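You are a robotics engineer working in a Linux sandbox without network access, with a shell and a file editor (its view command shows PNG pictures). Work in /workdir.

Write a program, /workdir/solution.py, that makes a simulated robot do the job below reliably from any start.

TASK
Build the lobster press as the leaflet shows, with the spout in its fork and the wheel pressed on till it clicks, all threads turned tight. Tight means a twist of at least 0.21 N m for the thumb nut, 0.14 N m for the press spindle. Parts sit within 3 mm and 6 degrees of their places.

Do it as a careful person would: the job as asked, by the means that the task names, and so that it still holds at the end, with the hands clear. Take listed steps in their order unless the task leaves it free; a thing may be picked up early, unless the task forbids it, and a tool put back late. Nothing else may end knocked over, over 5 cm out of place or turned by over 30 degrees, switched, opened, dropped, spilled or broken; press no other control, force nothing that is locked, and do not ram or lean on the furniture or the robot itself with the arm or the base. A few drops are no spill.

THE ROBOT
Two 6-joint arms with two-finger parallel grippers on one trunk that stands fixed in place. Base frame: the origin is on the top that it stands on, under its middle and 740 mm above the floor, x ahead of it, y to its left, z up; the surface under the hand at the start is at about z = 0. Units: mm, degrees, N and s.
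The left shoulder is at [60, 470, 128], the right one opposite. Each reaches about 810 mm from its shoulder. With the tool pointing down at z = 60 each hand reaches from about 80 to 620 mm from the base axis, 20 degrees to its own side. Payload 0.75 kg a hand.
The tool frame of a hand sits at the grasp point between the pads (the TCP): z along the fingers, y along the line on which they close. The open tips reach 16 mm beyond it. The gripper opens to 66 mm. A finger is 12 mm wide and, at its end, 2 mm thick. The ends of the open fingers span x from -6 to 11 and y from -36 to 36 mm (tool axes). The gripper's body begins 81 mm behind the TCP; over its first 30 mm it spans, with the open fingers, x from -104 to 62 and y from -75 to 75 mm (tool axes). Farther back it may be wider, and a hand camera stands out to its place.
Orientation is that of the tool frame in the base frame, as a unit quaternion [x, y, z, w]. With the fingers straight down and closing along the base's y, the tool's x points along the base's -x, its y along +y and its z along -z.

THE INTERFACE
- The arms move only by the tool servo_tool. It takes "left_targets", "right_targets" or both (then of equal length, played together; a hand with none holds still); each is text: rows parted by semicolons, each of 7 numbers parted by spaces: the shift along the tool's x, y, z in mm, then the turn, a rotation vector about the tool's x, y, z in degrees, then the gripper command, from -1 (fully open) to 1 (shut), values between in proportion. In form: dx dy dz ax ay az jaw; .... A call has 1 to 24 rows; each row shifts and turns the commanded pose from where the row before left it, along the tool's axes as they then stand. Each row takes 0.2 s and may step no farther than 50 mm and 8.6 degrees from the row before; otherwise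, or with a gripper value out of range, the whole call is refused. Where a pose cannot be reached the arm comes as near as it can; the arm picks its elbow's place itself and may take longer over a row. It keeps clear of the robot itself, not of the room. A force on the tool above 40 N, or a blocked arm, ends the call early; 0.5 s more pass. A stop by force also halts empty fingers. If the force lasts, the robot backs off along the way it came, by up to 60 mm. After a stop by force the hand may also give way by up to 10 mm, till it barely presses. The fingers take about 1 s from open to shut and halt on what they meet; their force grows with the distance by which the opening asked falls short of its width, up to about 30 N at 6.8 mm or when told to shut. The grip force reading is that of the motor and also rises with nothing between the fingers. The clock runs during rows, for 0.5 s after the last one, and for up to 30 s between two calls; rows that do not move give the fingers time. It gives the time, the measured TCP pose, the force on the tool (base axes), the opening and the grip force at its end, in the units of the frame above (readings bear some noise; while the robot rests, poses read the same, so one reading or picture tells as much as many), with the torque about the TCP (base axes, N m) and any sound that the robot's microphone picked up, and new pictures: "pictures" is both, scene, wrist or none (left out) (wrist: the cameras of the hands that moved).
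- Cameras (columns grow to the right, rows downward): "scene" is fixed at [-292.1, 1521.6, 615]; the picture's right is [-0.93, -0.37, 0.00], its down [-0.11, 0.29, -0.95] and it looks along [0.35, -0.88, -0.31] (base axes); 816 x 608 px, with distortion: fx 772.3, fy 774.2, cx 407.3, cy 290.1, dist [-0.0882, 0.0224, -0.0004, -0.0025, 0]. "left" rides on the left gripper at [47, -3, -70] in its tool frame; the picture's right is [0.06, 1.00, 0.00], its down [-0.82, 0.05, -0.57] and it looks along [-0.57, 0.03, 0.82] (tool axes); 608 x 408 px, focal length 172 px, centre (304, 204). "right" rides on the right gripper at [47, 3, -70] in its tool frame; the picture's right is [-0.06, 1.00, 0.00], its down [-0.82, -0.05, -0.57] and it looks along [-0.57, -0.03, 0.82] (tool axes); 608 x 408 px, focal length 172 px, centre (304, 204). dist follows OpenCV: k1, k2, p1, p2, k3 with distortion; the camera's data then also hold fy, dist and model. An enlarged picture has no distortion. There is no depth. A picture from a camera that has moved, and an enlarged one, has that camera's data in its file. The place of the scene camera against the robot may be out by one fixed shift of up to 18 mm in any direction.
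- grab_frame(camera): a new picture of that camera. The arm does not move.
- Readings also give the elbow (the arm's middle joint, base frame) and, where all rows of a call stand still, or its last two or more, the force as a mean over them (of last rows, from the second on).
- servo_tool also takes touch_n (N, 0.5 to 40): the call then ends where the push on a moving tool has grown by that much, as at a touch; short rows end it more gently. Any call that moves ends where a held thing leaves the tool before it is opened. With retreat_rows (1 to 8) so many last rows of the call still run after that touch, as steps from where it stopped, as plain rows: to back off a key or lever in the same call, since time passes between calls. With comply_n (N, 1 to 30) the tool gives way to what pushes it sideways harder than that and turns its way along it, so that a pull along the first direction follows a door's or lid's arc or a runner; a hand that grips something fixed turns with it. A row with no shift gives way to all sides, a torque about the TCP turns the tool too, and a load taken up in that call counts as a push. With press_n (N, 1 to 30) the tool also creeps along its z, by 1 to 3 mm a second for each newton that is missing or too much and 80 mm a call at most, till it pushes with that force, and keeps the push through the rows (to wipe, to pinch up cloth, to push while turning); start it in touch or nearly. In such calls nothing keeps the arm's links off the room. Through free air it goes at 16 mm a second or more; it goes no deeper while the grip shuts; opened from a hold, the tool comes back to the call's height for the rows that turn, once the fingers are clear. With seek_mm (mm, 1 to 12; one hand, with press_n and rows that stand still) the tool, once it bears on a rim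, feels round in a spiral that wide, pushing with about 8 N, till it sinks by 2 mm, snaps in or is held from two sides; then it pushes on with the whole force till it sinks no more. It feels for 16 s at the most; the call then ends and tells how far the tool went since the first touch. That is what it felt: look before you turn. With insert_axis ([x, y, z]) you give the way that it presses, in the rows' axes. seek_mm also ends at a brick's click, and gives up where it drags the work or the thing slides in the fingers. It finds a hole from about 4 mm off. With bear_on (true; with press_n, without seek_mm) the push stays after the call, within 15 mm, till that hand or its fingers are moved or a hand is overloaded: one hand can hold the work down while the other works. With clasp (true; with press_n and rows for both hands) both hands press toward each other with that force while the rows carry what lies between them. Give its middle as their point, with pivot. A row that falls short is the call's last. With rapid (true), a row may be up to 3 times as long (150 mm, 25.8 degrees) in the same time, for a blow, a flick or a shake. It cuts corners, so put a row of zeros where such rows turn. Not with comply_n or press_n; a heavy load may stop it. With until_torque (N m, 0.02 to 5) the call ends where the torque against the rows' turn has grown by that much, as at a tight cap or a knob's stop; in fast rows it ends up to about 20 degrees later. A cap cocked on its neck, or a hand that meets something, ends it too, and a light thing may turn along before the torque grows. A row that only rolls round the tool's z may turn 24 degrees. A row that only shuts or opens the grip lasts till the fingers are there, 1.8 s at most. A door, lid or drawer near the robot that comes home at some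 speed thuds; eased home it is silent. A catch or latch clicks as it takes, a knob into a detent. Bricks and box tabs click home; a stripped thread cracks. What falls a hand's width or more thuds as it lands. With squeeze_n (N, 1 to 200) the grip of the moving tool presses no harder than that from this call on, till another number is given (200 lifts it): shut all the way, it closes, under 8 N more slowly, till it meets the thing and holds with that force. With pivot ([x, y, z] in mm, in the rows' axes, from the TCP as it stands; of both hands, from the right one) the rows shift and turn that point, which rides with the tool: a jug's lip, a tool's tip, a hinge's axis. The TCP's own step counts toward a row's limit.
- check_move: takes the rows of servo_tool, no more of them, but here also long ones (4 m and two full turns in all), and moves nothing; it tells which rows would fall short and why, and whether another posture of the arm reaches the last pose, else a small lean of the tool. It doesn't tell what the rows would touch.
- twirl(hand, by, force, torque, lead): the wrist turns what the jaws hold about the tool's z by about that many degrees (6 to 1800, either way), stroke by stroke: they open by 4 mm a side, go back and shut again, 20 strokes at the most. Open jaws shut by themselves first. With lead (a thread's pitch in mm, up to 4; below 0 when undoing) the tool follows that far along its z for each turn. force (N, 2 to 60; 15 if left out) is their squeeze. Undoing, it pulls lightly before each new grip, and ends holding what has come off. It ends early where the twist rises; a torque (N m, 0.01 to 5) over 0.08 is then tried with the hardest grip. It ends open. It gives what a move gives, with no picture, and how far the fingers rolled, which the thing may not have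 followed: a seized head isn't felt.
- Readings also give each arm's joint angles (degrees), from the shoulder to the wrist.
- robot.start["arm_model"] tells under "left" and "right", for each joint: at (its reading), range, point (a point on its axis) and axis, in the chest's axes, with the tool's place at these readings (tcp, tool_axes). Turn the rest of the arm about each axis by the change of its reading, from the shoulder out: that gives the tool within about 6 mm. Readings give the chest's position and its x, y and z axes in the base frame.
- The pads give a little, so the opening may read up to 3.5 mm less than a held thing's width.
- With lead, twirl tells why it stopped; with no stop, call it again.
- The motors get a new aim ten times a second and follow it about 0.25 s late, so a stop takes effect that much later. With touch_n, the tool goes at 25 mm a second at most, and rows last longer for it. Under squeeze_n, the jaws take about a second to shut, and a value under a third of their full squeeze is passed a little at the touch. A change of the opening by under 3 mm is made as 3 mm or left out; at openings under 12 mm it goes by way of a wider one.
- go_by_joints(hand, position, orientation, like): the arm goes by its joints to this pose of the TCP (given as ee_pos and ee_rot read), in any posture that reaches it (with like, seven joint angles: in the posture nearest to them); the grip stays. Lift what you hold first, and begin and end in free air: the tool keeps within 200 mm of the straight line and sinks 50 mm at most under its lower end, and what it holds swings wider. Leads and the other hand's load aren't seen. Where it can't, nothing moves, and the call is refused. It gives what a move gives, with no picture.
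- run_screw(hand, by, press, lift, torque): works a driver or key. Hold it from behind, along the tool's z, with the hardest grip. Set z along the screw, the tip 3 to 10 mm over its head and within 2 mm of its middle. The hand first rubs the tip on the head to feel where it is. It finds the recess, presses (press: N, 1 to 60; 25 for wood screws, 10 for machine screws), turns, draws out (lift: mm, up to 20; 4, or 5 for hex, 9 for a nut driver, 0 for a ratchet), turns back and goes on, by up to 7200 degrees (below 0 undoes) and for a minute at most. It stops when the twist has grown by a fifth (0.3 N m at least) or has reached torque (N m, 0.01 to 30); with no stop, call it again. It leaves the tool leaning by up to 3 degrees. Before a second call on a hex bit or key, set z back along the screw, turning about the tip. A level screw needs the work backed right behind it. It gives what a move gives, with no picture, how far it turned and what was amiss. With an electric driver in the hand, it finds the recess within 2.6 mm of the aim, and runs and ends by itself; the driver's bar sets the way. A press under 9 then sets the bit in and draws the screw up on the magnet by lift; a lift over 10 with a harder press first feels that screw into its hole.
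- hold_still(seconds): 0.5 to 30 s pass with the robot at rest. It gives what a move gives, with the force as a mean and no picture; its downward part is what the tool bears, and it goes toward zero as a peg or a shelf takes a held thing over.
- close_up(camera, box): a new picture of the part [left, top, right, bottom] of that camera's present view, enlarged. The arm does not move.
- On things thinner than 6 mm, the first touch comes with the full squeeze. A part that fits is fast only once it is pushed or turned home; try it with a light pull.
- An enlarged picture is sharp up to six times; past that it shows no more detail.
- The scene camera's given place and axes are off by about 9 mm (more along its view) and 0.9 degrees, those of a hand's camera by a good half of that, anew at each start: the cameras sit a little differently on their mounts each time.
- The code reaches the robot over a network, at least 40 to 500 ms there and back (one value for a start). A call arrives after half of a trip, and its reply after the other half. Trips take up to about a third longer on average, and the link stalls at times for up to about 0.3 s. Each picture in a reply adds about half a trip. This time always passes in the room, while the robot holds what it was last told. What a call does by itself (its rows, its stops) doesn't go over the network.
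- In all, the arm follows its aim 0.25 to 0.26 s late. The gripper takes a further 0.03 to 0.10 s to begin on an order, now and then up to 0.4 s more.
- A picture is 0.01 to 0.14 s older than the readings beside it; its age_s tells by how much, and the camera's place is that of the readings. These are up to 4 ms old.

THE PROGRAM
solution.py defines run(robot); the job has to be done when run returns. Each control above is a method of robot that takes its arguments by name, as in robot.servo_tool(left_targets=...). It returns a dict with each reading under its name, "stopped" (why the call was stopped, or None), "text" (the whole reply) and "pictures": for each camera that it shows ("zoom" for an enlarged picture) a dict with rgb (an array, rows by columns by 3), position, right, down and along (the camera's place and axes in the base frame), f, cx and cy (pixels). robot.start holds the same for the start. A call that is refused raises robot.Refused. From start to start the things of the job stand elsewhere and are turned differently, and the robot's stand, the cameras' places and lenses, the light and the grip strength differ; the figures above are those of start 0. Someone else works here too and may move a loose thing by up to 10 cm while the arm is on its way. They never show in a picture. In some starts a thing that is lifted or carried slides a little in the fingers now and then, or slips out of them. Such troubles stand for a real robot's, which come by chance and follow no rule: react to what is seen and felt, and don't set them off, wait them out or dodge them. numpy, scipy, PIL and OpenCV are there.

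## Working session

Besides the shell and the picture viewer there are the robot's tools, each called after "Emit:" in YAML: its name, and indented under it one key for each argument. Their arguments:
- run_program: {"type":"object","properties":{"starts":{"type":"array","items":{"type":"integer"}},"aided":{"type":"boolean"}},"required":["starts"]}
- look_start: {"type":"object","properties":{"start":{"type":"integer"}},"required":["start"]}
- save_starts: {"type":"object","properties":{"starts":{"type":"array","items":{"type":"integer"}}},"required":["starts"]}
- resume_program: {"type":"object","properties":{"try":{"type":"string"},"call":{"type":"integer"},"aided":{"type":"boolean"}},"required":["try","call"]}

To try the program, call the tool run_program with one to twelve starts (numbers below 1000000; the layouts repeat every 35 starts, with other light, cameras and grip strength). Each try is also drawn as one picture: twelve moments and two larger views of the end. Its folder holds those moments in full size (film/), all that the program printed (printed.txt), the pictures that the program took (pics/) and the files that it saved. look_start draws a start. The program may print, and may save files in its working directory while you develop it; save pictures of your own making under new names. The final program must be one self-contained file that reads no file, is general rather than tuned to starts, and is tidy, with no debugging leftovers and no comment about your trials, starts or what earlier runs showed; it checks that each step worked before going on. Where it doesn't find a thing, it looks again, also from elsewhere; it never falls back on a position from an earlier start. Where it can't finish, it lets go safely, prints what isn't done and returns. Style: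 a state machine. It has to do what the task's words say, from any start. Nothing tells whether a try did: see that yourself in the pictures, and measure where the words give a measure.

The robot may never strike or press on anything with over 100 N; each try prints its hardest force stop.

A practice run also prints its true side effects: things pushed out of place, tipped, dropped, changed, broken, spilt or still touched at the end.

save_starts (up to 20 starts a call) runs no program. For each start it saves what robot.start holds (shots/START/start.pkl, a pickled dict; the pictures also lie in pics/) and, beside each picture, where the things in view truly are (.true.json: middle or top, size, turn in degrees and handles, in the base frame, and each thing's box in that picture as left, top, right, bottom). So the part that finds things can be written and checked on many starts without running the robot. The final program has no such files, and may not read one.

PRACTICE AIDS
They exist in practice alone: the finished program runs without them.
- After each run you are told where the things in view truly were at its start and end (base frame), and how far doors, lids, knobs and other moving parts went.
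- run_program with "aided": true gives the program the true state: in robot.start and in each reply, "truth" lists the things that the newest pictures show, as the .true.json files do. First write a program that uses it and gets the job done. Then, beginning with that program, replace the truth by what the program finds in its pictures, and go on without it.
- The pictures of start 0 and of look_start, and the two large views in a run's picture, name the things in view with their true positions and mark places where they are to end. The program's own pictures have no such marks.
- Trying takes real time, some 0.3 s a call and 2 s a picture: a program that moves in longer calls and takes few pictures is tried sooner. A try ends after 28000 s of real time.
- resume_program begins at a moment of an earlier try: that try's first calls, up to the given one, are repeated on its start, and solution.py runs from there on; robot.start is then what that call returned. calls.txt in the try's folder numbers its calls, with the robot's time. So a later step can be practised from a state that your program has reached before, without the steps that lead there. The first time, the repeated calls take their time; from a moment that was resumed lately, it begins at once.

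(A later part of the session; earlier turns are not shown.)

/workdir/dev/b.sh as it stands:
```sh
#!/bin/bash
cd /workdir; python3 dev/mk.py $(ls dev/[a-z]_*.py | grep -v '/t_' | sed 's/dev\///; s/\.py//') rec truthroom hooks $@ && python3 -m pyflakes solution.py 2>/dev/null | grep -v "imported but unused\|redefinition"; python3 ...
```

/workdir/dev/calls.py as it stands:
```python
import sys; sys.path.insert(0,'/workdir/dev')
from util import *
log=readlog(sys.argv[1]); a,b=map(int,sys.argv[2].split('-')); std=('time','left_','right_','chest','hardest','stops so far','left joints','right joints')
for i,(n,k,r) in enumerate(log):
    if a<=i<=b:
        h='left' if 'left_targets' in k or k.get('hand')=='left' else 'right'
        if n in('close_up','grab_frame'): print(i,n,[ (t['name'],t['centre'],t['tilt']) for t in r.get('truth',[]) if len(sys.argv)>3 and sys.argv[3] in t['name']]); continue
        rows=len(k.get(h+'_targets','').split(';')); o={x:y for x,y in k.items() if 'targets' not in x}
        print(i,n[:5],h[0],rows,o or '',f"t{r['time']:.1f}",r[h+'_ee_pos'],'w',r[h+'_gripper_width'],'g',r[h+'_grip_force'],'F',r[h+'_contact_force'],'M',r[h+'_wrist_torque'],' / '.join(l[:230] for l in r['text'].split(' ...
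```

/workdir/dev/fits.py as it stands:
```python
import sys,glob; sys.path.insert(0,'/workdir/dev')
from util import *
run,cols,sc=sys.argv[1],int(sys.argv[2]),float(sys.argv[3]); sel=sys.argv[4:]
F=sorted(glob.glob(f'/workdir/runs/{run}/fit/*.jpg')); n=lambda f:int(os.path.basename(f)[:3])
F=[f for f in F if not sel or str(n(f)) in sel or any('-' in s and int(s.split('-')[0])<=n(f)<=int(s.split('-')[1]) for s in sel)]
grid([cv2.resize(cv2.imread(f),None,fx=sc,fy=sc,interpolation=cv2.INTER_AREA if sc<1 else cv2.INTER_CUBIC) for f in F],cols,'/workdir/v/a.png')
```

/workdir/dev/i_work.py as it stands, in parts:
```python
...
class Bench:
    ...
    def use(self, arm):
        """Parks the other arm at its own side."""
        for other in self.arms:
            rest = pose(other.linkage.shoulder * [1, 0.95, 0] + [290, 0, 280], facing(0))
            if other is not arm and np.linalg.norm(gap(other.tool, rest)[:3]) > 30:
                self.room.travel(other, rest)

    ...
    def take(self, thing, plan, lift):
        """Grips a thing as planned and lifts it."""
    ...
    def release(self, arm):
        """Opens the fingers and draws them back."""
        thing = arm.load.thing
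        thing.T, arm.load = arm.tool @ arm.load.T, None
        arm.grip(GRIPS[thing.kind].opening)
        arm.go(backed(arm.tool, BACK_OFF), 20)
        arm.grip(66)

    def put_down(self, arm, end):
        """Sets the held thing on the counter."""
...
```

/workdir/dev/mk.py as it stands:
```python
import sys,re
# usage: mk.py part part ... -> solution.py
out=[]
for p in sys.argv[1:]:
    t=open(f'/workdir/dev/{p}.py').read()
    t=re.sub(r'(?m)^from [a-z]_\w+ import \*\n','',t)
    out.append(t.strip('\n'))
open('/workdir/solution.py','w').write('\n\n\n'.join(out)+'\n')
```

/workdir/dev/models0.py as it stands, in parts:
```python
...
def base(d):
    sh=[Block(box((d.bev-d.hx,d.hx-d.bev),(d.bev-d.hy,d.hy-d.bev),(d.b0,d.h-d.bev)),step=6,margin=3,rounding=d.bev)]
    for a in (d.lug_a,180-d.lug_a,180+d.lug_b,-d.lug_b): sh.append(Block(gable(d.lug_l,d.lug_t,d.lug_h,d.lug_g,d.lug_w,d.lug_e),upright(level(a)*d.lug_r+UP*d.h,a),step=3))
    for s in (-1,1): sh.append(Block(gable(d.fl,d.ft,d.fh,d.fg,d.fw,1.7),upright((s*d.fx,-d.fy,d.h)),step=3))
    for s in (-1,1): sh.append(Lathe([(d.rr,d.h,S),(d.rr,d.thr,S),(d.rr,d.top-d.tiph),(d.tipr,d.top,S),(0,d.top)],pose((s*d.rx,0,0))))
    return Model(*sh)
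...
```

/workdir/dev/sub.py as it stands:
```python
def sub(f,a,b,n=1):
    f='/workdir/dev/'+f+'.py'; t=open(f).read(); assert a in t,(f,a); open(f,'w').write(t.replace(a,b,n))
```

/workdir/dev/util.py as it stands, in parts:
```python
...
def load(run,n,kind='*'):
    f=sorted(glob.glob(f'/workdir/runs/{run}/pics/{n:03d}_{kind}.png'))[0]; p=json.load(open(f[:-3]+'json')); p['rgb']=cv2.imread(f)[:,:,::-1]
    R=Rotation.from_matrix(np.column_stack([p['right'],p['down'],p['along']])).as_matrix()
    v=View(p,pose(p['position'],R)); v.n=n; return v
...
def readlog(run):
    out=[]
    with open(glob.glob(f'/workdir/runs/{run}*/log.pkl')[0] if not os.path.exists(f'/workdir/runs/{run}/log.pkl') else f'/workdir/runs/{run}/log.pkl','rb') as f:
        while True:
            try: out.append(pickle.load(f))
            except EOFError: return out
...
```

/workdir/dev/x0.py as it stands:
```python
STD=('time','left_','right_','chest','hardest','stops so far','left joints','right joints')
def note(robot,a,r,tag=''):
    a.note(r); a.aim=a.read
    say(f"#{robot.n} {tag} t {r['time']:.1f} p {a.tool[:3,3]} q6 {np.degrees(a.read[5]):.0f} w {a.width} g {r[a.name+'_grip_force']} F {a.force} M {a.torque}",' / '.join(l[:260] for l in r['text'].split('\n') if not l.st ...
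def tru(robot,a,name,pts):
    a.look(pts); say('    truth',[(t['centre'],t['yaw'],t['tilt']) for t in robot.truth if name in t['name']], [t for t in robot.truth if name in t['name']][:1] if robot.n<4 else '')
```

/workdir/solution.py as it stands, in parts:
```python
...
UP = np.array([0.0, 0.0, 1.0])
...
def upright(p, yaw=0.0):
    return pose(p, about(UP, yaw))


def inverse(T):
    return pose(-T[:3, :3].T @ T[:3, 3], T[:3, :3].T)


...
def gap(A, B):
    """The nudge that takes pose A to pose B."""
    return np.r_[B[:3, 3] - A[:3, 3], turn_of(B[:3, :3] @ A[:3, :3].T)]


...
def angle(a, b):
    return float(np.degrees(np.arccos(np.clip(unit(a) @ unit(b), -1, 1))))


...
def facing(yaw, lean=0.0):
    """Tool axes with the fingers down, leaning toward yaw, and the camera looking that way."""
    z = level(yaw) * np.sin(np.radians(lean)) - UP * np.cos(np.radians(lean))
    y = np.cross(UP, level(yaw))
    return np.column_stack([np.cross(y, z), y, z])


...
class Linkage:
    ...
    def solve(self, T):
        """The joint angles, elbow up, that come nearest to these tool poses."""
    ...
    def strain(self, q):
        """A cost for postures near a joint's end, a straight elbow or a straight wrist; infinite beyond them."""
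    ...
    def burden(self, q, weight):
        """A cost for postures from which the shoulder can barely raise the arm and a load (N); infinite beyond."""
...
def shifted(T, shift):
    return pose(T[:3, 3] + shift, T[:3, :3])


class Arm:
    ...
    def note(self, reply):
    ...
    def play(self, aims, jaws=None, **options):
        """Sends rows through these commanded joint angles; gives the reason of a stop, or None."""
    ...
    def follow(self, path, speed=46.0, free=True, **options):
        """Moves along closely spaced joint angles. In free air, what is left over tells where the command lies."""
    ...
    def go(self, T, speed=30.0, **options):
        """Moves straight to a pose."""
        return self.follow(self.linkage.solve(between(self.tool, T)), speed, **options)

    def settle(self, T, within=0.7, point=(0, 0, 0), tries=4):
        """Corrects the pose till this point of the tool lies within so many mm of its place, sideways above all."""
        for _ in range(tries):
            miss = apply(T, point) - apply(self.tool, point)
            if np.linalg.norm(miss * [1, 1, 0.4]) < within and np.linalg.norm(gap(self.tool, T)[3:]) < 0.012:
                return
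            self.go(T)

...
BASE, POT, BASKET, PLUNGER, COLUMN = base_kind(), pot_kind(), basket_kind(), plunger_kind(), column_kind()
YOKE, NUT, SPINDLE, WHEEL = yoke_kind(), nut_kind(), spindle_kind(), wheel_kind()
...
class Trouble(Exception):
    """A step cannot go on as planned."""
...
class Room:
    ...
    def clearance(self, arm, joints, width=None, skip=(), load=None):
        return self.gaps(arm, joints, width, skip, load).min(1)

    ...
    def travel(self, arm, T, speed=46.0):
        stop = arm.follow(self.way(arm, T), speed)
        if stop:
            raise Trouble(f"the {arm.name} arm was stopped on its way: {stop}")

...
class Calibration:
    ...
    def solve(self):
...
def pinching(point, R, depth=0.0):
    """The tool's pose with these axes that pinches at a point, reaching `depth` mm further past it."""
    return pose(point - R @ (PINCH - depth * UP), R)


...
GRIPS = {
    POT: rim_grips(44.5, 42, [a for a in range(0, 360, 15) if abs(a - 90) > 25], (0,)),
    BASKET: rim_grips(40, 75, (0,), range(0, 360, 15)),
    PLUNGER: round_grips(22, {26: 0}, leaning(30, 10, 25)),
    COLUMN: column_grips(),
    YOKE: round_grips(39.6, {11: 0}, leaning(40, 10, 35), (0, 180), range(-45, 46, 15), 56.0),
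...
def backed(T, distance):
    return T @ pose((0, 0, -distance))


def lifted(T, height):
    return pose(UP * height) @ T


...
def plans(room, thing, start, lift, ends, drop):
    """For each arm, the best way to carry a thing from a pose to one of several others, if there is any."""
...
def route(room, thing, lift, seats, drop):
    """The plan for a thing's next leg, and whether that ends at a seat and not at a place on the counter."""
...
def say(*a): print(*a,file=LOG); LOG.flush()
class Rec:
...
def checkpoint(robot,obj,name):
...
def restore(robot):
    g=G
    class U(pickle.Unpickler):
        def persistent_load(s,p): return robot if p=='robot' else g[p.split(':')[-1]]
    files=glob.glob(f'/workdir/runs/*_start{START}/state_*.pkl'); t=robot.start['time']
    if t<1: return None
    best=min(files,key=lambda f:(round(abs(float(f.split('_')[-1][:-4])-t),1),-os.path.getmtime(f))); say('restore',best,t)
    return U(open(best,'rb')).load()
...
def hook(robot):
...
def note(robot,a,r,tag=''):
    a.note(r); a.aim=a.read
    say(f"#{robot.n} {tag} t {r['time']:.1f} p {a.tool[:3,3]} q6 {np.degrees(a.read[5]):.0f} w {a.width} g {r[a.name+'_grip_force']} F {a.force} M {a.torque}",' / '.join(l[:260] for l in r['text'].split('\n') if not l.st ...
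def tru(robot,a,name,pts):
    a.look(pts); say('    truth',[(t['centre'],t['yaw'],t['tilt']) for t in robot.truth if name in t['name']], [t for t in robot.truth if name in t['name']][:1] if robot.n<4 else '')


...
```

View /workdir/v/a.png

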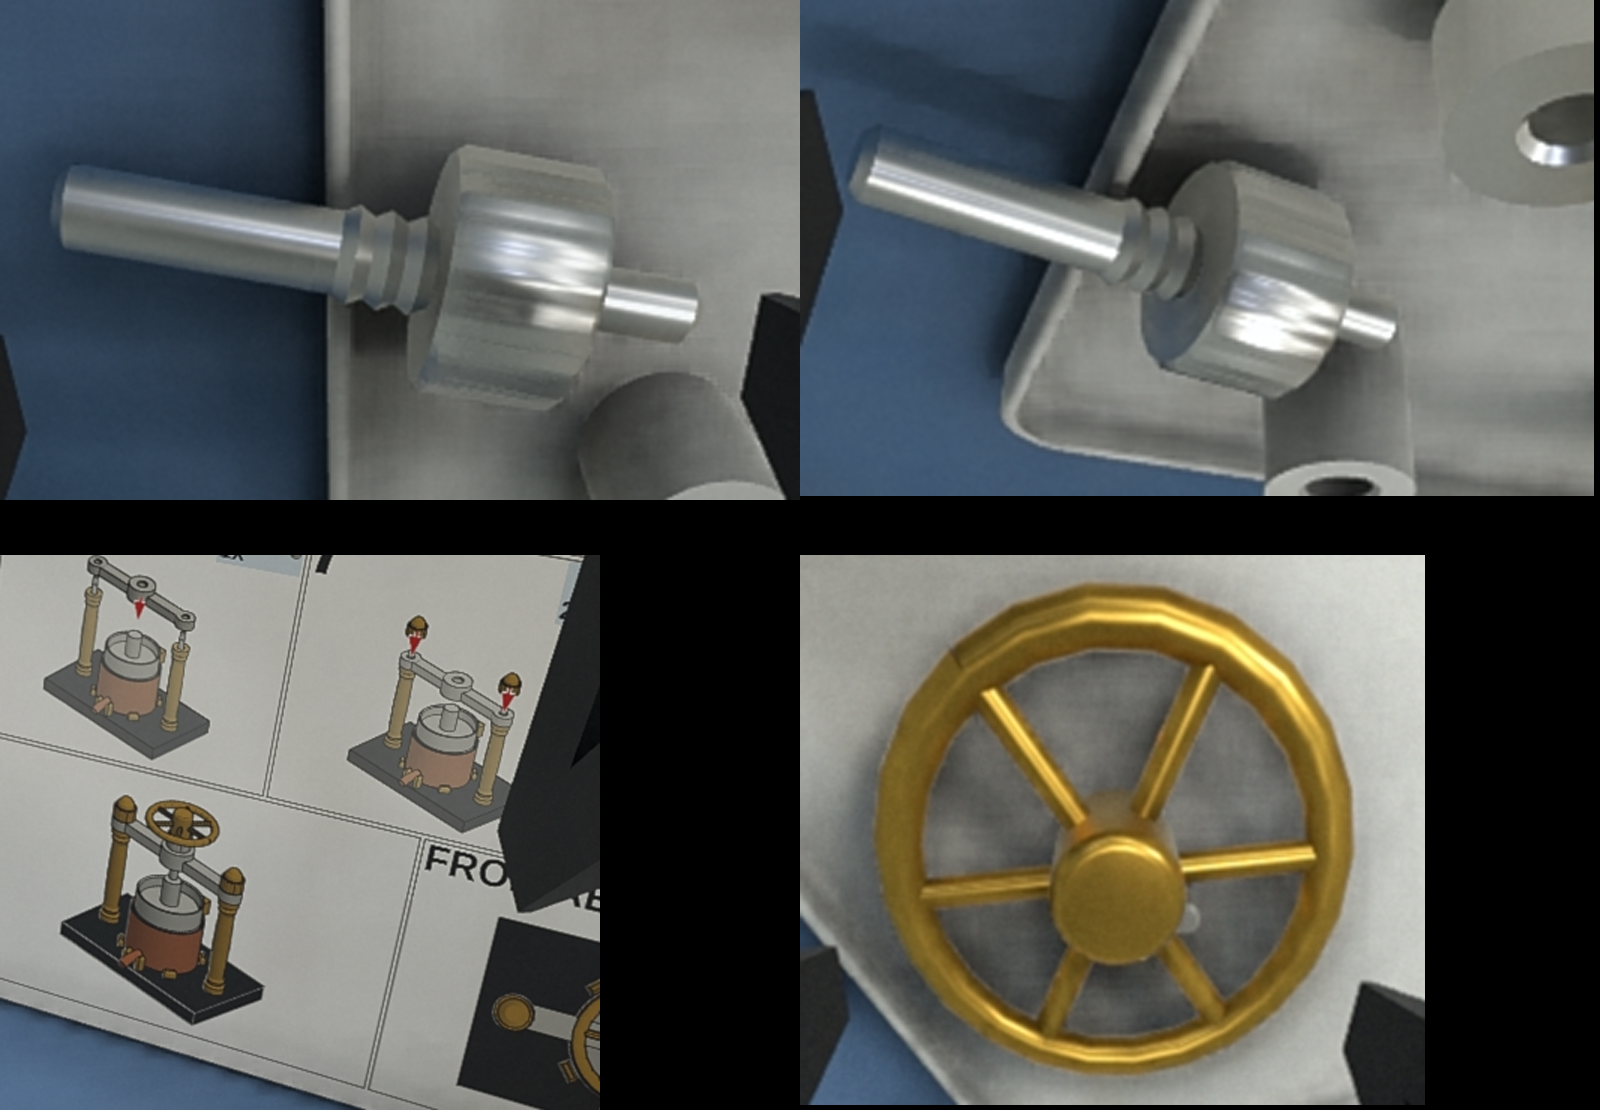

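```bash
cd /workdir; cat > dev/j_screw.py <<'P'
from i_work import *


# ------------------------------------------------------------------ threads

class Thread:
    """A screwed part: pitch and travel (mm), height of the grip, and the twist (N m) to which it is tightened."""

    def __init__(self, pitch, travel, height, twist):
        self.pitch, self.travel, self.height, self.twist = pitch, travel, height, twist


THREADS = {NUT: Thread(1.5, 8.0, 10.0, 0.33), SPINDLE: Thread(4.0, 10.5, 59.0, 0.24)}
NOTCH = 4
ROUND = np.array([upright((0, 0, 0), -a) for a in range(0, 720, NOTCH)])


def arcs(room, arm, thing, grip):
    """For each heading of a grip round a thing's axis, how far the hand can turn clockwise from there."""
    poses = thing.T @ ROUND @ grip
    joints = arm.linkage.solve(np.array([poses, lifted(poses, -THREADS[thing.kind].travel)]))
    able = arm.linkage.strain(joints).max(0) + arm.linkage.burden(joints[0], 0) < 0.5
    able &= room.clearance(arm, joints[0], GRIPS[thing.kind].opening, (thing, *room.arms)) > 0.5
    able = able[1:] & able[:-1] & (np.abs(np.diff(joints[0], axis=0)).max(1) < 0.35)
    spans = np.zeros(len(ROUND))
    for k in np.flatnonzero(able)[::-1]:
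        spans[k] = spans[k + 1] + NOTCH
    return spans


class Strokes:
    """A hand that turns a thing about its upright axis, to and fro between two headings."""

    def __init__(self, arm, thing, grip, first, last):
        self.arm, self.thing, self.grip, self.first, self.last = arm, thing, grip, first, last
        self.thread, self.at, self.turned = THREADS[thing.kind], (first + last) / 2, 0.0

    @staticmethod
    def best(room, thing):
        """The strokes that are longest for the least lean of the hand."""
        options = []
        for arm in room.arms:
            for lean in (0, -8, 8, -15, 15, -22, 22, -28, 28):
                grip = pinching(THREADS[thing.kind].height * UP, facing(0, lean)) @ pose((2.5, 0, 0))
                spans = arcs(room, arm, thing, grip)
                strokes = Strokes(arm, thing, grip, NOTCH * spans.argmax(), NOTCH * spans.argmax() + spans.max())
                if spans.max() > 30:
                    entry = arm.linkage.strain(arm.linkage.solve(backed(strokes.pose(strokes.at), 45)))
                    options.append((200 / spans.max() + abs(lean) / 15 + entry, strokes))
        cost, strokes = min(options, key=lambda option: option[0], default=(np.inf, None))
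        if not np.isfinite(cost):
            raise Trouble(f"neither hand can turn the {thing.kind.name}")
        return strokes

    def pose(self, heading, sink=0.0):
        return lifted(self.thing.T, -sink) @ upright((0, 0, 0), -heading) @ self.grip

    @property
    def twist(self):
        along = self.arm.tool[:3, 2]
        return float(self.arm.torque @ along / along[2])

    def swing(self, to, pitch=0.0, **options):
        """Moves the hand round the axis to a heading, sinking by the pitch; tells whether it was stopped."""
        headings = np.linspace(self.at, to, int(abs(to - self.at) / 3) + 2)[1:]
        poses = np.array([self.pose(a, pitch * (a - self.at) / 360) for a in headings])
        stop = self.arm.follow(self.arm.linkage.solve(poses), free=not pitch, **options)
        if stop:
            to = headings[np.argmin([np.linalg.norm(gap(T, self.arm.tool)[3:]) for T in poses])]
        if pitch:
            self.thing.T = lifted(self.thing.T, -pitch * (to - self.at) / 360)
            self.turned += to - self.at
            self.centre()
        self.at = to
        return stop

    def centre(self):
        """Shut fingers hold the axis midway between them."""
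        tool = self.arm.tool
        across = tool[:3, 1] * [1, 1, 0]
        self.thing.T = shifted(self.thing.T, across * (across @ (tool[:3, 3] - self.pose(self.at)[:3, 3])))

    def regrip(self):
        grips = GRIPS[self.thing.kind]
        self.arm.grip(grips.opening)
        self.swing(self.first)
        self.arm.grip(0)
        if abs(self.arm.width - grips.width) > 3.5:
            raise Trouble(f"the fingers missed the {self.thing.kind.name}")
        self.centre()

    def tighten(self):
        """Turns the thing till it resists with the twist that is wanted."""
        thread, peak = self.thread, 0.0
        self.regrip()
        while self.turned < 360 * (thread.travel / thread.pitch + 2.5):
            if self.at > self.last - 6:
                self.regrip()
            if peak > 0.12:
                self.swing(self.at + 3, thread.pitch)
            else:
                self.swing(self.last, thread.pitch, until_torque=0.13)
            peak = max(peak, self.twist)
            say(f'    #{self.arm.robot.n} at {self.at:.0f} turned {self.turned:.0f} twist {self.twist:.2f} w {self.arm.width} F {self.arm.force} M {self.arm.torque} c {self.thing.T[:3,3]}')
            if peak > thread.twist:
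                return
        raise Trouble(f"the {self.thing.kind.name} does not come tight")
P
python3 - <<'P'
import sys; sys.path.insert(0,'/workdir/dev')
from sub import sub
sub('j_screw','''        if pitch:
            self.thing.T = lifted(self.thing.T, -pitch * (to - self.at) / 360)
            self.turned += to - self.at
            self.centre()
        self.at = to
''','''        step, self.at = to - self.at, to
        if pitch:
            self.thing.T = lifted(self.thing.T, -pitch * step / 360)
            self.turned += step
            self.centre()
''')
sub('i_work','''    def insert(self''','''    def seek(self, arm, force=8.0, reach=6.0):
        """Presses the held thing down and feels round for the opening."""
        down = [float(v) for v in -arm.tool[2, :3]]
        arm.play([arm.aim] * 3, press_n=force, seek_mm=reach, insert_axis=down)
        arm.aim = arm.read

    def insert(self''')
P
cat > dev/e11.py <<'P'
def screw(robot,b,t,a=None):
    if a is not None:
        t.T=upright((a.tool@a.load.T)[:3,3]); g=inverse(t.T)@a.tool; span=arcs(b.room,a,t,g)[0]
        s=Strokes(a,t,g,0,span); s.at=0; say('first stroke',span)
        if span>8: s.swing(span,s.thread.pitch,until_torque=.13); say('  twist',s.twist,a.force)
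        a.load=None; a.grip(GRIPS[t.kind].opening); s.swing(span/2); a.go(backed(a.tool,35),20)
    s=Strokes.best(b.room,t); a=s.arm; say('strokes',a.name,s.first,s.last,'lean',angle(s.grip[:3,2],-UP))
    b.use(a); b.room.travel(a,backed(s.pose(s.at),45)); a.grip(GRIPS[t.kind].opening); a.settle(backed(s.pose(s.at),45),2); a.go(s.pose(s.at),touch_n=14)
    tru(robot,a,t.kind.name,t.skin)
    s.tighten()
    a.grip(GRIPS[t.kind].opening); s.swing((s.first+s.last)/2); a.go(backed(a.tool,45),20); a.grip(66)
    tru(robot,a,t.kind.name,t.skin)
def run(robot):
    robot=Rec(robot); hook(robot); b,a,end=restore(robot); t=a.load.thing
    a.note(robot.hold_still(seconds=.5)); a.aim=a.read
    screw(robot,b,t,a); b.built.append(t); checkpoint(robot,(b,7),'nut2')
    t=[t for t in b.room.things if t.kind is NUT and t not in b.built][0]
    seat=max([b.base.T@pose((x,0,179)) for x in (85,-85)],key=lambda S:np.linalg.norm(S[:3,3]-end[:3,3]))
    for leg in range(2):
        c,pl,home=route(b.room,t,25,[seat],5)
        if leg: pl=plans(b.room,t,t.T,25,[seat],5)[0]; home=True
        a=pl.arm; z=(pl.end@pl.grip)[:3,:3]; say(f"nut {pl.arm.name} {c:.1f} lean {angle(z[:,2],-UP)*-np.sign(z[2,0]-1e-6):.0f}",home)
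        b.take(t,pl,25)
        if home: break
        b.put_down(a,pl.end); b.release(a)
    left=b.insert(a,pl.end,5,40)
    if left>2: b.seek(a); say('sought',(a.tool@a.load.T)[:3,3]-pl.end[:3,3])
    checkpoint(robot,(b,a,pl.end),'on2')
    screw(robot,b,t,a); b.built.append(t); checkpoint(robot,(b,8),'spindle')
P
dev/b.sh x0 e11; python3 - <<'P'
import sys,os,pickle,glob; os.makedirs('/tmp/x_start19',exist_ok=True); os.chdir('/tmp/x_start19'); sys.path.insert(0,'/workdir')
import solution as S, numpy as np
for st,t in ((19,395.5),(21,348.9)):
    S.START=st
    class R: start={'time':t}
    b,a,end=S.restore(R); t=a.load.thing
    for x in (85,-85):
        t.T=S.upright((b.base.T@S.pose((x,0,179)))[:3,3]); s=S.Strokes.best(b.room,t); print(st,x,s.arm.name,s.first,s.last,S.angle(s.grip[:3,2],-S.UP),np.linalg.norm((t.T[:3,3]-s.arm.linkage.shoulder)[:2]))
P
```

```text
19 85 left 252 584.0 0.0 439.8160163914535
19 -85 left 340 420.0 21.999999999999996 568.5413361553934
21 85 left 256 588.0 0.0 504.4353049184264
21 -85 left 348 464.0 21.999999999999996 576.5142381838436
```

```bash
cd /workdir; python3 - <<'P'
import sys,os,pickle,glob; os.chdir('/tmp/x_start19'); sys.path.insert(0,'/workdir')
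import solution as S, numpy as np
from solution import *
for st,t in ((19,395.5),(21,348.9)):
    S.START=st
    class R: start={'time':t}
    b,a,end=S.restore(R); t=a.load.thing; t.T=S.upright((b.base.T@S.pose((-85,0,179)))[:3,3]); a=b.arms[0]
    for lean in (15,-15,22,-22,28,-28):
        g=pinching(10*UP,facing(0,lean))@pose((2.5,0,0)); sp=arcs(b.room,a,t,g); k=sp.argmax(); P=t.T@ROUND@g; q=a.linkage.solve(P); e=k+int(sp.max()/4)+1
        print(st,lean,sp.max(),k*4,[(np.degrees(q[i]).round(),a.linkage.strain(q[i:i+1]).round(2),a.linkage.burden(q[i],0).round(2),b.room.clearance(a,q[i:i+1],40,(t,*b.arms)).round(1)) for i in (k-1,e)])
P
```

```text
19 15 64.0 352 [(array([-50.,  47.,  24.,  14., 102., -59.]), array([0.69]), np.float64(0.0), array([5.2])), (array([-44.,  35.,  45.,  -4.,  86.,  16.]), array([0.02]), np.float64(0.0), array([0.1]))]
19 -15 40.0 172 [(array([-50.,  46.,  24.,  14., 102., 121.]), array([0.63]), np.float64(0.0), array([5.2])), (array([-47.,  34.,  46.,   3.,  85., 170.]), array([0.63]), np.float64(0.0), array([4.5]))]
19 22 80.0 340 [(array([-53.,  48.,  22.,  22., 103., -71.]), array([0.78]), np.float64(0.0), array([4.1])), (array([-43.,  29.,  57.,  -8.,  73.,  22.]), array([0.]), np.float64(0.0), array([-0.7]))]
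19 -22 52.0 160 [(array([-53.,  48.,  23.,  22., 103., 109.]), array([0.73]), np.float64(0.0), array([4.7])), (array([-47.,  27.,  59.,   4.,  72., 168.]), array([0.54]), np.float64(0.0), array([4.5]))]
19 28 80.0 336 [(array([-55.,  48.,  25.,  29., 102., -76.]), array([0.61]), np.float64(0.0), array([2.7])), (array([-43.,  24.,  67.,  -9.,  62.,  20.]), array([0.]), np.float64(0.0), array([0.1]))]
19 -28 60.0 156 [(array([-56.,  48.,  25.,  28., 102., 104.]), array([0.58]), np.float64(0.0), array([4.6])), (array([-47.,  23.,  69.,   4.,  61., 172.]), array([inf]), np.float64(0.0), array([4.4]))]
21 15 84.0 4 [(array([-50.,  46.,  25.,  12.,  99., -47.]), array([0.59]), np.float64(0.0), array([13.3])), (array([-42.,  46.,  25., -12.,  99.,  47.]), array([0.58]), np.float64(0.0), array([11.5]))]
21 -15 28.0 184 [(array([-50.,  45.,  26.,  12.,  99., 132.]), array([0.53]), np.float64(0.0), array([14.5])), (array([-47.,  37.,  41.,   3.,  87., 169.]), array([0.63]), np.float64(0.0), array([14.4]))]
21 22 116.0 348 [(array([-53.,  47.,  25.,  21.,  99., -64.]), array([0.59]), np.float64(0.0), array([12.6])), (array([-39.,  46.,  26., -21.,  99.,  64.]), array([0.56]), np.float64(0.0), array([12.5]))]
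21 -22 44.0 168 [(array([-54.,  46.,  26.,  21.,  99., 115.]), array([0.54]), np.float64(0.0), array([14.7])), (array([-48.,  30.,  56.,   5.,  73., 168.]), array([0.5]), np.float64(0.0), array([14.7]))]
21 28 132.0 340 [(array([-56.,  50.,  21.,  28., 102., -72.]), array([0.85]), np.float64(0.0), array([12.1])), (array([-37.,  49.,  22., -28., 102.,  72.]), array([0.78]), np.float64(0.0), array([12.3]))]
21 -28 56.0 160 [(array([-56.,  49.,  22.,  28., 102., 108.]), array([0.8]), np.float64(0.0), array([14.9])), (array([-47.,  24.,  66.,   4.,  62., 172.]), array([inf]), np.float64(0.0), array([14.6]))]
```

```bash
cd /workdir; grep "placed\|^[a-z]* \(left\|right\)" runs/023_start{19,21,8}/dev.txt | cut -c10-170; python3 dev/fits.py 023_start19 3 0.7 190-260
```

```text
start19/dev.txt:pot left 0.1 lean 0 True
start19/dev.txt:  #57 placed 0.84 [0.5 -1.4 -2.8 -0.0 0.0 0.4] true-est [-5.01 -0.09  2.79] tilt 0 (est 0.0)
start19/dev.txt:basket left 0.0 lean 0 True
start19/dev.txt:  #82 placed 0.55 [-2.4 -3.7 1.9 -3.5 1.2 -0.2] true-est [-3.02  1.99 -1.79] tilt 0 (est 3.7)
start19/dev.txt:plunger left 0.0 lean 0 True
start19/dev.txt:  #108 placed 0.92 [-0.5 -2.1 2.0 0.2 -0.2 0.1] true-est [-3.92  3.14 -2.02] tilt 0 (est 0.3)
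start19/dev.txt:column right 0.0 lean 40 True
start19/dev.txt:  #142 placed 0.96 [0.8 0.7 -0.1 0.2 -0.1 0.2] true-est [-4.72  2.64  0.63] tilt 0 (est 0.2)
start19/dev.txt:column right 2.2 lean 58 True
start19/dev.txt:  #174 placed 0.97 [1.3 0.1 0.3 0.2 -0.2 0.4] true-est [-5.08  2.91  0.16] tilt 0 (est 0.3)
start19/dev.txt:yoke right 3.0 lean -10 False
start19/dev.txt:  #191 placed 0.87 [0.8 1.4 0.2 0.3 -0.0 -0.1] true-est [-3.76  1.68 -0.2 ] tilt 0 (est 0.3)
start19/dev.txt:yoke left 0.5 lean -10 True
start19/dev.txt:  #219 placed 0.62 [3.3 -0.5 9.8 -0.9 -3.6 0.1] true-est [-6.16  3.29 -9.78] tilt 0 (est 3.7)
start19/dev.txt:nut right 3.9 lean 0 False
start19/dev.txt:  #238 placed 0.73 [1.1 1.0 -2.2 0.5 -0.2 0.0] true-est [-4.07  2.1   2.48] tilt 0 (est 0.5)
start19/dev.txt:nut left 1.7 lean 0 True
start21/dev.txt:pot left 0.0 lean 0 True
start21/dev.txt:  #54 placed 0.66 [0.4 -0.7 -2.6 -0.4 -0.4 -0.1] true-est [-7.06 -4.08  2.69] tilt 0 (est 0.6)
start21/dev.txt:basket left 0.0 lean 0 True
start21/dev.txt:  #83 placed 0.78 [1.7 -0.8 -2.0 0.2 -0.1 -0.1] true-est [-8.54 -3.17  1.97] tilt 0 (est 0.2)
start21/dev.txt:plunger left 0.2 lean -10 True
start21/dev.txt:  #110 placed 0.94 [1.4 -1.4 2.4 -0.0 -0.4 0.3] true-est [-7.2  -1.71 -2.37] tilt 0 (est 0.4)
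start21/dev.txt:column right 0.0 lean 35 True
start21/dev.txt:  #136 placed 0.92 [0.8 -0.3 -0.2 -0.1 -0.0 -0.3] true-est [-8.21 -0.9   0.68] tilt 0 (est 0.1)
start21/dev.txt:column right 3.7 lean 58 True
start21/dev.txt:  #169 placed 0.94 [0.2 0.1 -0.2 -1.0 -0.2 0.0] true-est [-8.39 -2.44  0.66] tilt 0 (est 1.0)
start21/dev.txt:yoke right 1.6 lean 40 True
start21/dev.txt:  #196 placed 0.80 [0.5 -1.1 -0.5 -0.1 0.1 0.2] true-est [-8.4  -1.01  0.48] tilt 0 (est 0.1)
start21/dev.txt:nut right 4.4 lean -10 True
start8/dev.txt:pot left 0.1 lean 0 True
start8/dev.txt:  #59 placed 0.73 [0.4 -3.8 -2.8 -3.4 -0.8 -0.5] true-est [9.48 4.29 2.93] tilt 0 (est 3.5)
start8/dev.txt:basket left 0.0 lean 0 True
start8/dev.txt:  #81 placed 0.90 [0.4 1.7 -1.7 -0.3 -0.2 0.0] true-est [6.74 2.06 1.69] tilt 0 (est 0.4)
start8/dev.txt:plunger left 0.0 lean 0 True
start8/dev.txt:  #104 placed 0.90 [-0.7 1.3 2.1 0.3 -0.6 0.3] true-est [ 6.85  2.72 -2.11] tilt 0 (est 0.6)
start8/dev.txt:column right 0.0 lean 35 True
start8/dev.txt:  #130 placed 0.82 [0.3 -0.1 0.4 0.5 0.1 -0.2] true-est [7.29 4.1  0.06] tilt 0 (est 0.5)
start8/dev.txt:column right 4.0 lean 55 True
start8/dev.txt:  #160 placed 0.93 [0.8 -3.7 -0.1 -2.7 -0.4 0.4] true-est [5.91 4.14 0.71] tilt 0 (est 2.7)
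start8/dev.txt:yoke right 0.7 lean -20 True
start8/dev.txt:  #189 placed 0.79 [0.0 0.3 1.2 0.1 -0.1 0.0] true-est [ 6.94  1.66 -1.2 ] tilt 0 (est 0.2)
start8/dev.txt:nut right 3.9 lean 0 False
start8/dev.txt:  #210 placed 0.88 [1.0 -0.6 -0.2 -0.3 1.2 0.3] true-est [6.73 2.49 0.5 ] tilt 0 (est 1.2)
start8/dev.txt:nut left 1.1 lean 0 True
```

View /workdir/v/a.png

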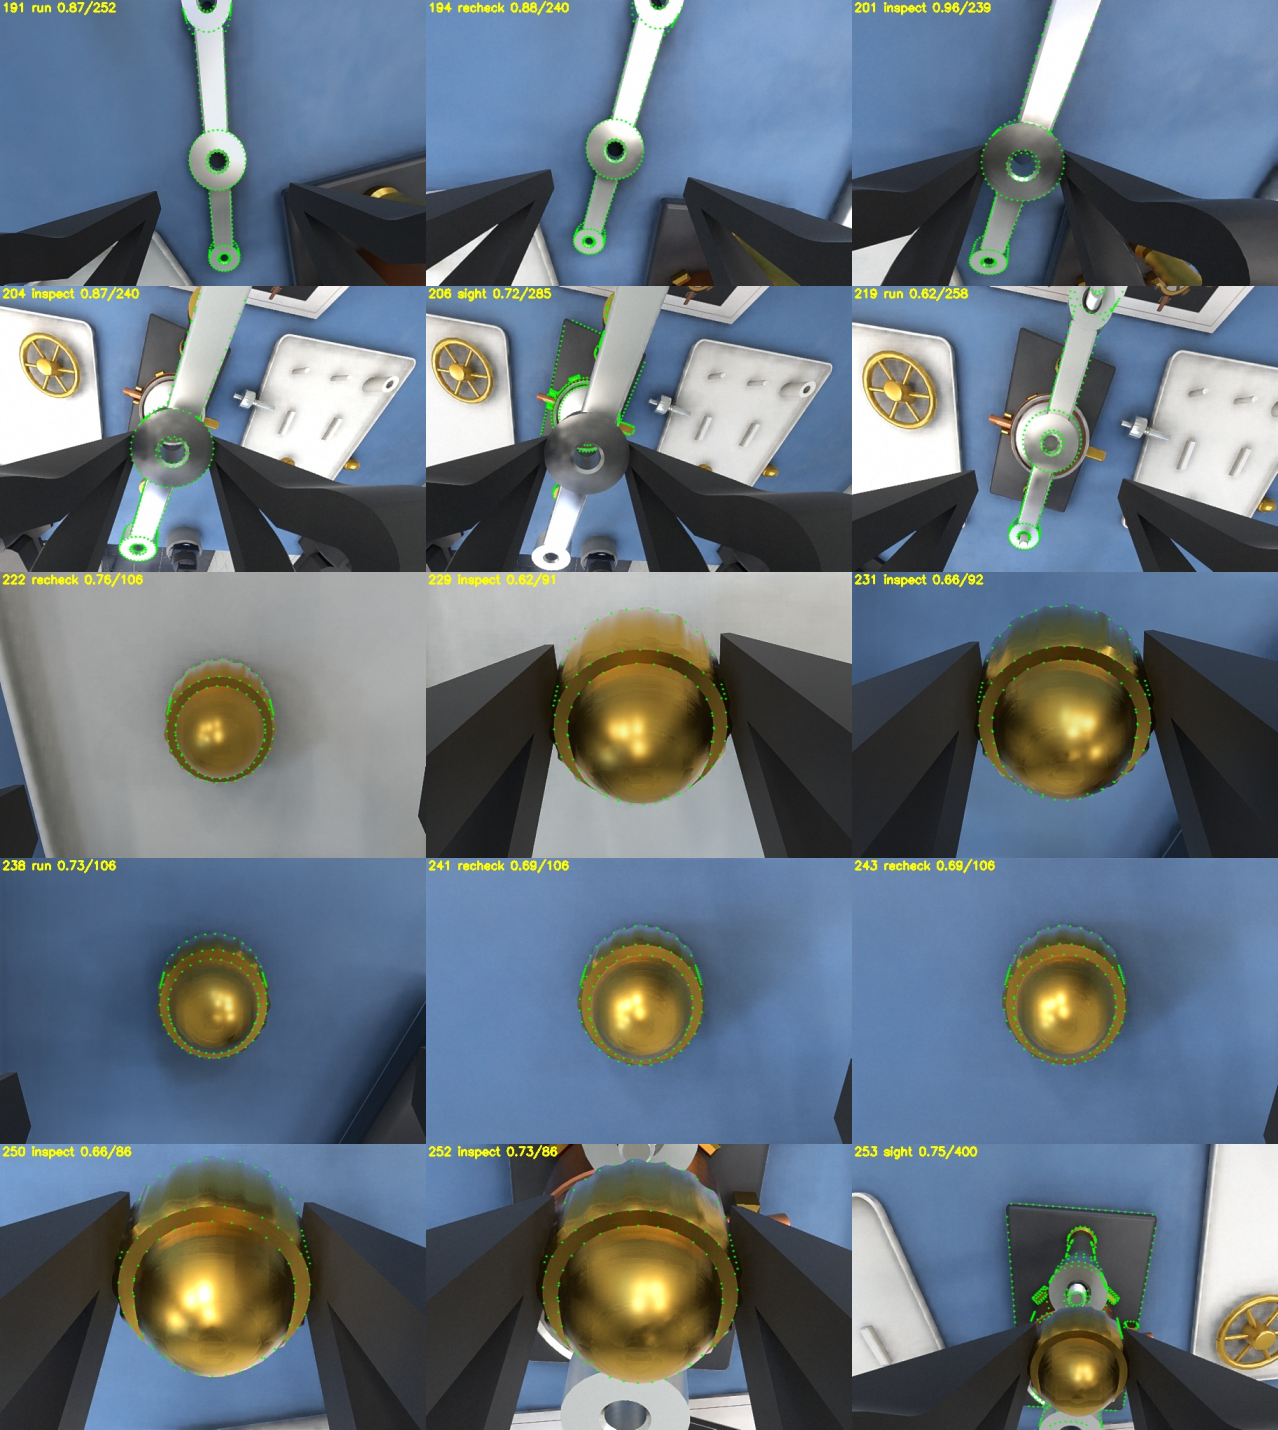

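```bash
cd /workdir
cat >> dev/x0.py <<'P'
def snap(b):
    Z={POT:22,BASKET:26,PLUNGER:90,COLUMN:22,YOKE:157,NUT:171}
    for t in b.built[1:]:
        if t.kind not in Z: continue
        L=inverse(b.base.T)@t.T; t.T=b.base.T@upright((85*np.sign(L[0,3])*(t.kind in (NUT,COLUMN)),0,Z[t.kind]),0)
P
sed -i 's/t=a.load.thing$/t=a.load.thing; snap(b)/' dev/e11.py; dev/b.sh x0 e11; grep -n "snap(b)" solution.py
```

```text
1747:def snap(b):
1767:    robot=Rec(robot); hook(robot); b,a,end=restore(robot); t=a.load.thing; snap(b)
```

Emit:
resume_program:
  try: "026_start19"
  call: 263
  aided: true

```text
start 19: the program crashed; ended at 563 s after 56 calls; force stops 0; side effects: none; picture: runs/028_start19/film.png
truly, at the start (base frame, mm): press base middle [370.0, 83.0, 92.0], turned 169.0 degrees; juice pot middle [295.0, 391.0, 35.0], turned -90.0 degrees; shell basket middle [263.0, 274.0, 46.0], turned -90.0 degrees; plunger middle [421.0, 396.0, 25.0], turned -90.0 degrees; column middle [453.0, -125.0, 72.0], turned -90.0 degrees; column middle [453.0, -200.0, 72.0], turned -90.0 degrees; yoke middle [368.0, -200.0, 25.0], turned -90.0 degrees; thumb nut middle [282.0, -190.0, 18.0], turned 0.0 degrees; thumb nut middle [299.0, -339.0, 14.0], turned 74.0 degrees; press spindle middle [396.0, -65.0, 17.0], turned 74.0 degrees; hand wheel middle [401.0, 278.0, 19.0], turned -90.0 degrees; peg drainer middle [363.0, -200.0, 17.0], turned -90.0 degrees; pot tray middle [333.0, 336.0, 8.0], turned -90.0 degrees; lobster press leaflet middle [621.0, 85.0, 133.0], turned -91.0 degrees
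truly, at the end (base frame, mm): press base middle [326.0, 63.0, 92.0], turned 142.0 degrees; juice pot middle [326.0, 64.0, 53.0], turned 142.0 degrees; shell basket middle [323.0, 60.0, 68.0], turned 37.0 degrees; plunger middle [323.0, 60.0, 111.0], turned 142.0 degrees; column middle [259.0, 116.0, 90.0], turned 7.0 degrees; column middle [392.0, 10.0, 90.0], turned -9.0 degrees; yoke middle [326.0, 63.0, 168.0], turned 141.0 degrees; thumb nut middle [259.0, 115.0, 185.0], turned 156.0 degrees; thumb nut middle [297.0, -351.0, 14.0], turned 71.0 degrees; press spindle middle [313.0, -89.0, 19.0], turned 14.0 degrees; hand wheel middle [401.0, 278.0, 19.0], turned -90.0 degrees; pot tray middle [333.0, 336.0, 8.0], turned -90.0 degrees; lobster press leaflet middle [621.0, 85.0, 133.0], turned -91.0 degrees; peg drainer middle [360.0, -213.0, 17.0], turned -90.0 degrees
Traceback (most recent call last):
  File "solution.py", line 1769, in run
    screw(robot,b,t,a); b.built.append(t); checkpoint(robot,(b,7),'nut2')
    ~~~~~^^^^^^^^^^^^^
  File "solution.py", line 1763, in screw
    s.tighten()
    ~~~~~~~~~^^
  File "solution.py", line 1604, in tighten
    self.regrip()
    ~~~~~~~~~~~^^
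  File "solution.py", line 1595, in regrip
    raise Trouble(f"the fingers missed the {self.thing.kind.name}")
<run_path>.Trouble: the fingers missed the nut
```

```bash
cd /workdir; cat runs/028_*/dev.txt | cut -c1-210
```

```text
restore /workdir/runs/026_start19/state_395.50.pkl 395.6
first stroke 212.0
  twist 0.06631363204239335 [ 1.7 -3.6 -2.2]
strokes left 252 584.0 lean 0.0
  #8 settle [0.8 0.1 -1.1 0.0 0.0 -0.1] F [-2.16  3.21 -2.31]
    truth [([287.0, 98.0, 192.0], -7.0, 0), ([299.0, -339.0, 14.0], 74.0, 0)] 
    #15 at 584 turned 332 twist 0.03 w 26.0 F [ 3.6 -7.4  0.3] M [ 0.22 -0.03  0.03] c [291.56  95.77 174.17]
    #21 at 584 turned 664 twist 0.04 w 26.7 F [ 2.4 -4.5  0. ] M [0.19 0.03 0.04] c [291.47  95.75 172.79]
    #27 at 584 turned 996 twist 0.03 w 27.0 F [ 2.1 -2.5 -0.3] M [0.05 0.07 0.03] c [291.63  95.97 171.4 ]
    #33 at 584 turned 1328 twist 0.03 w 27.0 F [ 1.9 -4.   0.1] M [0.19 0.06 0.03] c [291.32  95.93 170.02]
    #39 at 584 turned 1660 twist 0.03 w 26.0 F [ 1.6 -5.3 -0.1] M [ 0.26 -0.02  0.03] c [291.52  95.97 168.64]
   # 45 STOP stopped in row 17 (left hand): the torque grew by the amount asked; the commanded pose is now the measured one
    #45 at 557 turned 1965 twist -0.16 w 26.0 F [-1.   1.3 -0.3] M [-0.1  -0.13 -0.16] c [291.49  96.13 167.37]
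   # 46 STOP stopped in row 3 (left hand): the torque grew by the amount asked; the commanded pose is now the measured one
    #46 at 560 turned 1968 twist -0.21 w 26.0 F [-0.2  2.   0.7] M [-0.1  -0.13 -0.21] c [291.5   96.14 167.35]
   # 47 STOP stopped in row 3 (left hand): the torque grew by the amount asked; the commanded pose is now the measured one
    #47 at 563 turned 1971 twist -0.22 w 26.0 F [-0.7  1.1  0.2] M [-0.09 -0.17 -0.22] c [291.51  96.17 167.34]
   # 48 STOP stopped in row 3 (left hand): the torque grew by the amount asked; the commanded pose is now the measured one
    #48 at 566 turned 1974 twist -0.31 w 26.0 F [-0.9  1.1 -0.1] M [-0.1  -0.11 -0.31] c [291.57  96.31 167.33]
   # 49 STOP stopped in row 3 (left hand): the torque grew by the amount asked; the commanded pose is now the measured one
    #49 at 569 turned 1977 twist -0.30 w 26.0 F [0.2 1.3 0.6] M [-0.06 -0.14 -0.3 ] c [291.5   96.17 167.32]
   # 50 STOP stopped in row 3 (left hand): the torque grew by the amount asked; the commanded pose is now the measured one
    #50 at 572 turned 1980 twist -0.17 w 26.0 F [-1.7  2.  -0.9] M [-0.04 -0.09 -0.17] c [291.55  96.26 167.3 ]
   # 51 STOP stopped in row 3 (left hand): the torque grew by the amount asked; the commanded pose is now the measured one
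    #51 at 575 turned 1983 twist -0.28 w 26.2 F [-0.6  0.9 -0.3] M [-0.04 -0.11 -0.28] c [291.52  96.21 167.29]
   # 52 STOP stopped in row 2 (left hand): the torque grew by the amount asked; the commanded pose is now the measured one
    #52 at 578 turned 1986 twist -0.20 w 26.0 F [-1.2  1.1  0.8] M [-0.06 -0.09 -0.2 ] c [291.43  96.08 167.28]
```

```bash
cd /workdir; python3 dev/calls.py 028_start19 40-56 | cut -c1-330; python3 - <<'P'
import sys; sys.path.insert(0,'/workdir/dev')
from util import *
log=readlog('028_start19')
for i in (44,45,46,47,52,53,54,55,56): print(i,log[i][2]['left_joint angles'],log[i][1]['left_targets'][-130:])
P
ls runs/028_start19/film
```

```text
40 servo l 1  t522.5 [290.3, 103.8, 188.8] w 40.0 g 0.0 F [1.9, -3.3, 0.1] M [0.09, 0.05, 0.03] 
41 servo l 24  t527.9 [290.7, 102.6, 190.3] w 40.0 g 0.0 F [0.4, -0.8, -0.8] M [0.0, -0.01, 0.0] 
42 servo l 19  t532.5 [290.4, 104.4, 188.9] w 40.0 g 0.0 F [1.2, -2.2, -1.2] M [-0.02, -0.07, -0.02] 
43 servo l 1  t533.6 [290.1, 104.4, 189.0] w 26.5 g 33.0 F [3.1, -2.5, 0.0] M [0.05, 0.23, -0.05] 
44 servo l 24 {'until_torque': 0.13} t539.1 [290.3, 103.1, 188.4] w 26.0 g 33.0 F [1.8, -3.3, 0.8] M [0.19, 0.06, 0.01] 
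45 servo l 19 {'until_torque': 0.13} t543.0 [289.9, 103.6, 188.1] w 26.0 g 32.8 F [-1.0, 1.3, -0.3] M [-0.1, -0.13, -0.16] stopped in row 17 (left hand): the torque grew by the amount asked; the commanded pose is now the measured one
46 servo l 5 {'until_torque': 0.13} t544.2 [290.0, 103.6, 188.0] w 26.0 g 32.9 F [-0.2, 2.0, 0.7] M [-0.1, -0.13, -0.21] stopped in row 3 (left hand): the torque grew by the amount asked; the commanded pose is now the measured one
47 servo l 5 {'until_torque': 0.13} t545.4 [290.0, 103.6, 188.0] w 26.0 g 32.6 F [-0.7, 1.1, 0.2] M [-0.09, -0.17, -0.22] stopped in row 3 (left hand): the torque grew by the amount asked; the commanded pose is now the measured one
48 servo l 4 {'until_torque': 0.13} t546.5 [290.0, 103.9, 187.6] w 26.0 g 33.2 F [-0.9, 1.1, -0.1] M [-0.1, -0.11, -0.31] stopped in row 3 (left hand): the torque grew by the amount asked; the commanded pose is now the measured one
49 servo l 4 {'until_torque': 0.13} t547.7 [290.0, 103.9, 187.6] w 26.0 g 33.3 F [0.2, 1.3, 0.6] M [-0.06, -0.14, -0.3] stopped in row 3 (left hand): the torque grew by the amount asked; the commanded pose is now the measured one
50 servo l 4 {'until_torque': 0.13} t548.9 [290.2, 103.9, 187.4] w 26.0 g 32.9 F [-1.7, 2.0, -0.9] M [-0.04, -0.09, -0.17] stopped in row 3 (left hand): the torque grew by the amount asked; the commanded pose is now the measured one
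51 servo l 3 {'until_torque': 0.13} t550.0 [290.1, 103.9, 187.3] w 26.2 g 32.8 F [-0.6, 0.9, -0.3] M [-0.04, -0.11, -0.28] stopped in row 3 (left hand): the torque grew by the amount asked; the commanded pose is now the measured one
52 servo l 2 {'until_torque': 0.13} t551.1 [290.0, 104.0, 187.3] w 26.0 g 33.2 F [-1.2, 1.1, 0.8] M [-0.06, -0.09, -0.2] stopped in row 2 (left hand): the torque grew by the amount asked; the commanded pose is now the measured one
53 servo l 1  t552.1 [290.0, 104.1, 187.4] w 40.0 g 0.1 F [-0.9, 1.0, -0.7] M [-0.1, -0.1, 0.01] 
54 servo l 24  t557.5 [303.2, 96.0, 192.1] w 38.8 g 0.0 F [19.2, -23.9, 7.7] M [0.11, 0.1, -0.61] 
55 servo l 18  t561.8 [290.1, 105.3, 188.0] w 40.0 g 0.1 F [1.6, -1.9, 2.0] M [0.08, 0.02, 0.0] 
56 servo l 1  t563.2 [290.0, 105.4, 187.9] w 0.0 g 25.3 F [0.2, -0.2, -0.5] M [-0.06, -0.09, 0.01] 
44 [57.7, 16.5, 0.0, 75.6, 0.4, 90.4, -16.2] 10 -0.2249 7.9070 1.0000;1.1338 -0.1460 -6.1182 -0.0714 -0.8186 7.9126 1.0000;0.3621 -0.1422 -1.9974 -0.0606 -0.2642 7.9075 1.0000
45 [57.7, 16.2, 0.0, 76.1, 0.4, 90.0, -135.4] .0003 -0.0001 7.9049 1.0000;0.0088 -0.0670 0.0333 -0.0003 -0.0000 7.9049 1.0000;0.0675 -0.0131 0.4037 0.0166 -0.0489 3.9519 1.0000
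46 [57.6, 16.2, 0.0, 76.1, 0.6, 90.0, -138.4] -0.0925 0.2448 6.8734 1.0000;0.0052 -0.1209 -0.6172 -0.0077 0.0839 6.8603 1.0000;0.2000 0.1245 -0.1225 0.0117 0.0177 3.4453 1.0000
47 [57.6, 16.2, 0.0, 76.1, 0.6, 90.0, -141.1] 0.1883 0.1960 6.0271 1.0000;0.0117 -0.1929 -0.7459 -0.0731 0.0677 6.0723 1.0000;0.1571 0.1404 -0.2193 -0.0297 0.0152 3.0568 1.0000
52 [57.6, 16.2, 0.0, 76.2, 0.6, 89.9, -152.7] -0.1721 -0.3244 6.9100 0.4265 -0.5881 6.1059 1.0000;0.0045 -0.1428 -2.4343 -0.1414 0.2698 5.8172 1.0000
53 [57.6, 16.2, 0.0, 76.2, 0.6, 89.9, -151.4] 0.0000 0.0000 0.0000 0.0000 0.0000 0.0000 -0.2121
54 [57.0, 16.5, 0.0, 74.9, 0.0, 87.5, 27.8] -0.2579 -7.9379 -0.2121;-0.1270 0.0196 -1.5082 0.1015 -0.3016 -7.9372 -0.2121;-0.1447 0.0075 0.0004 0.0205 -0.0406 -7.9392 -0.2121
55 [57.5, 15.7, 0.0, 76.7, 0.5, 89.6, 170.3]  -0.0002 -7.9392 -0.2121;0.0003 0.0682 0.0016 0.0002 -0.0002 -7.9392 -0.2121;-0.1101 0.0590 0.3439 -0.0206 -0.0929 -3.9700 -0.2121
56 [57.6, 15.7, 0.0, 76.7, 0.5, 89.6, 170.7] 0.0000 0.0000 0.0000 0.0000 0.0000 0.0000 1.0000
00_386s.png
01_408s.png
02_408s.png
03_433s.png
04_461s.png
05_461s.png
06_488s.png
07_488s.png
08_517s.png
09_545s.png
10_545s.png
11_563s.png
```

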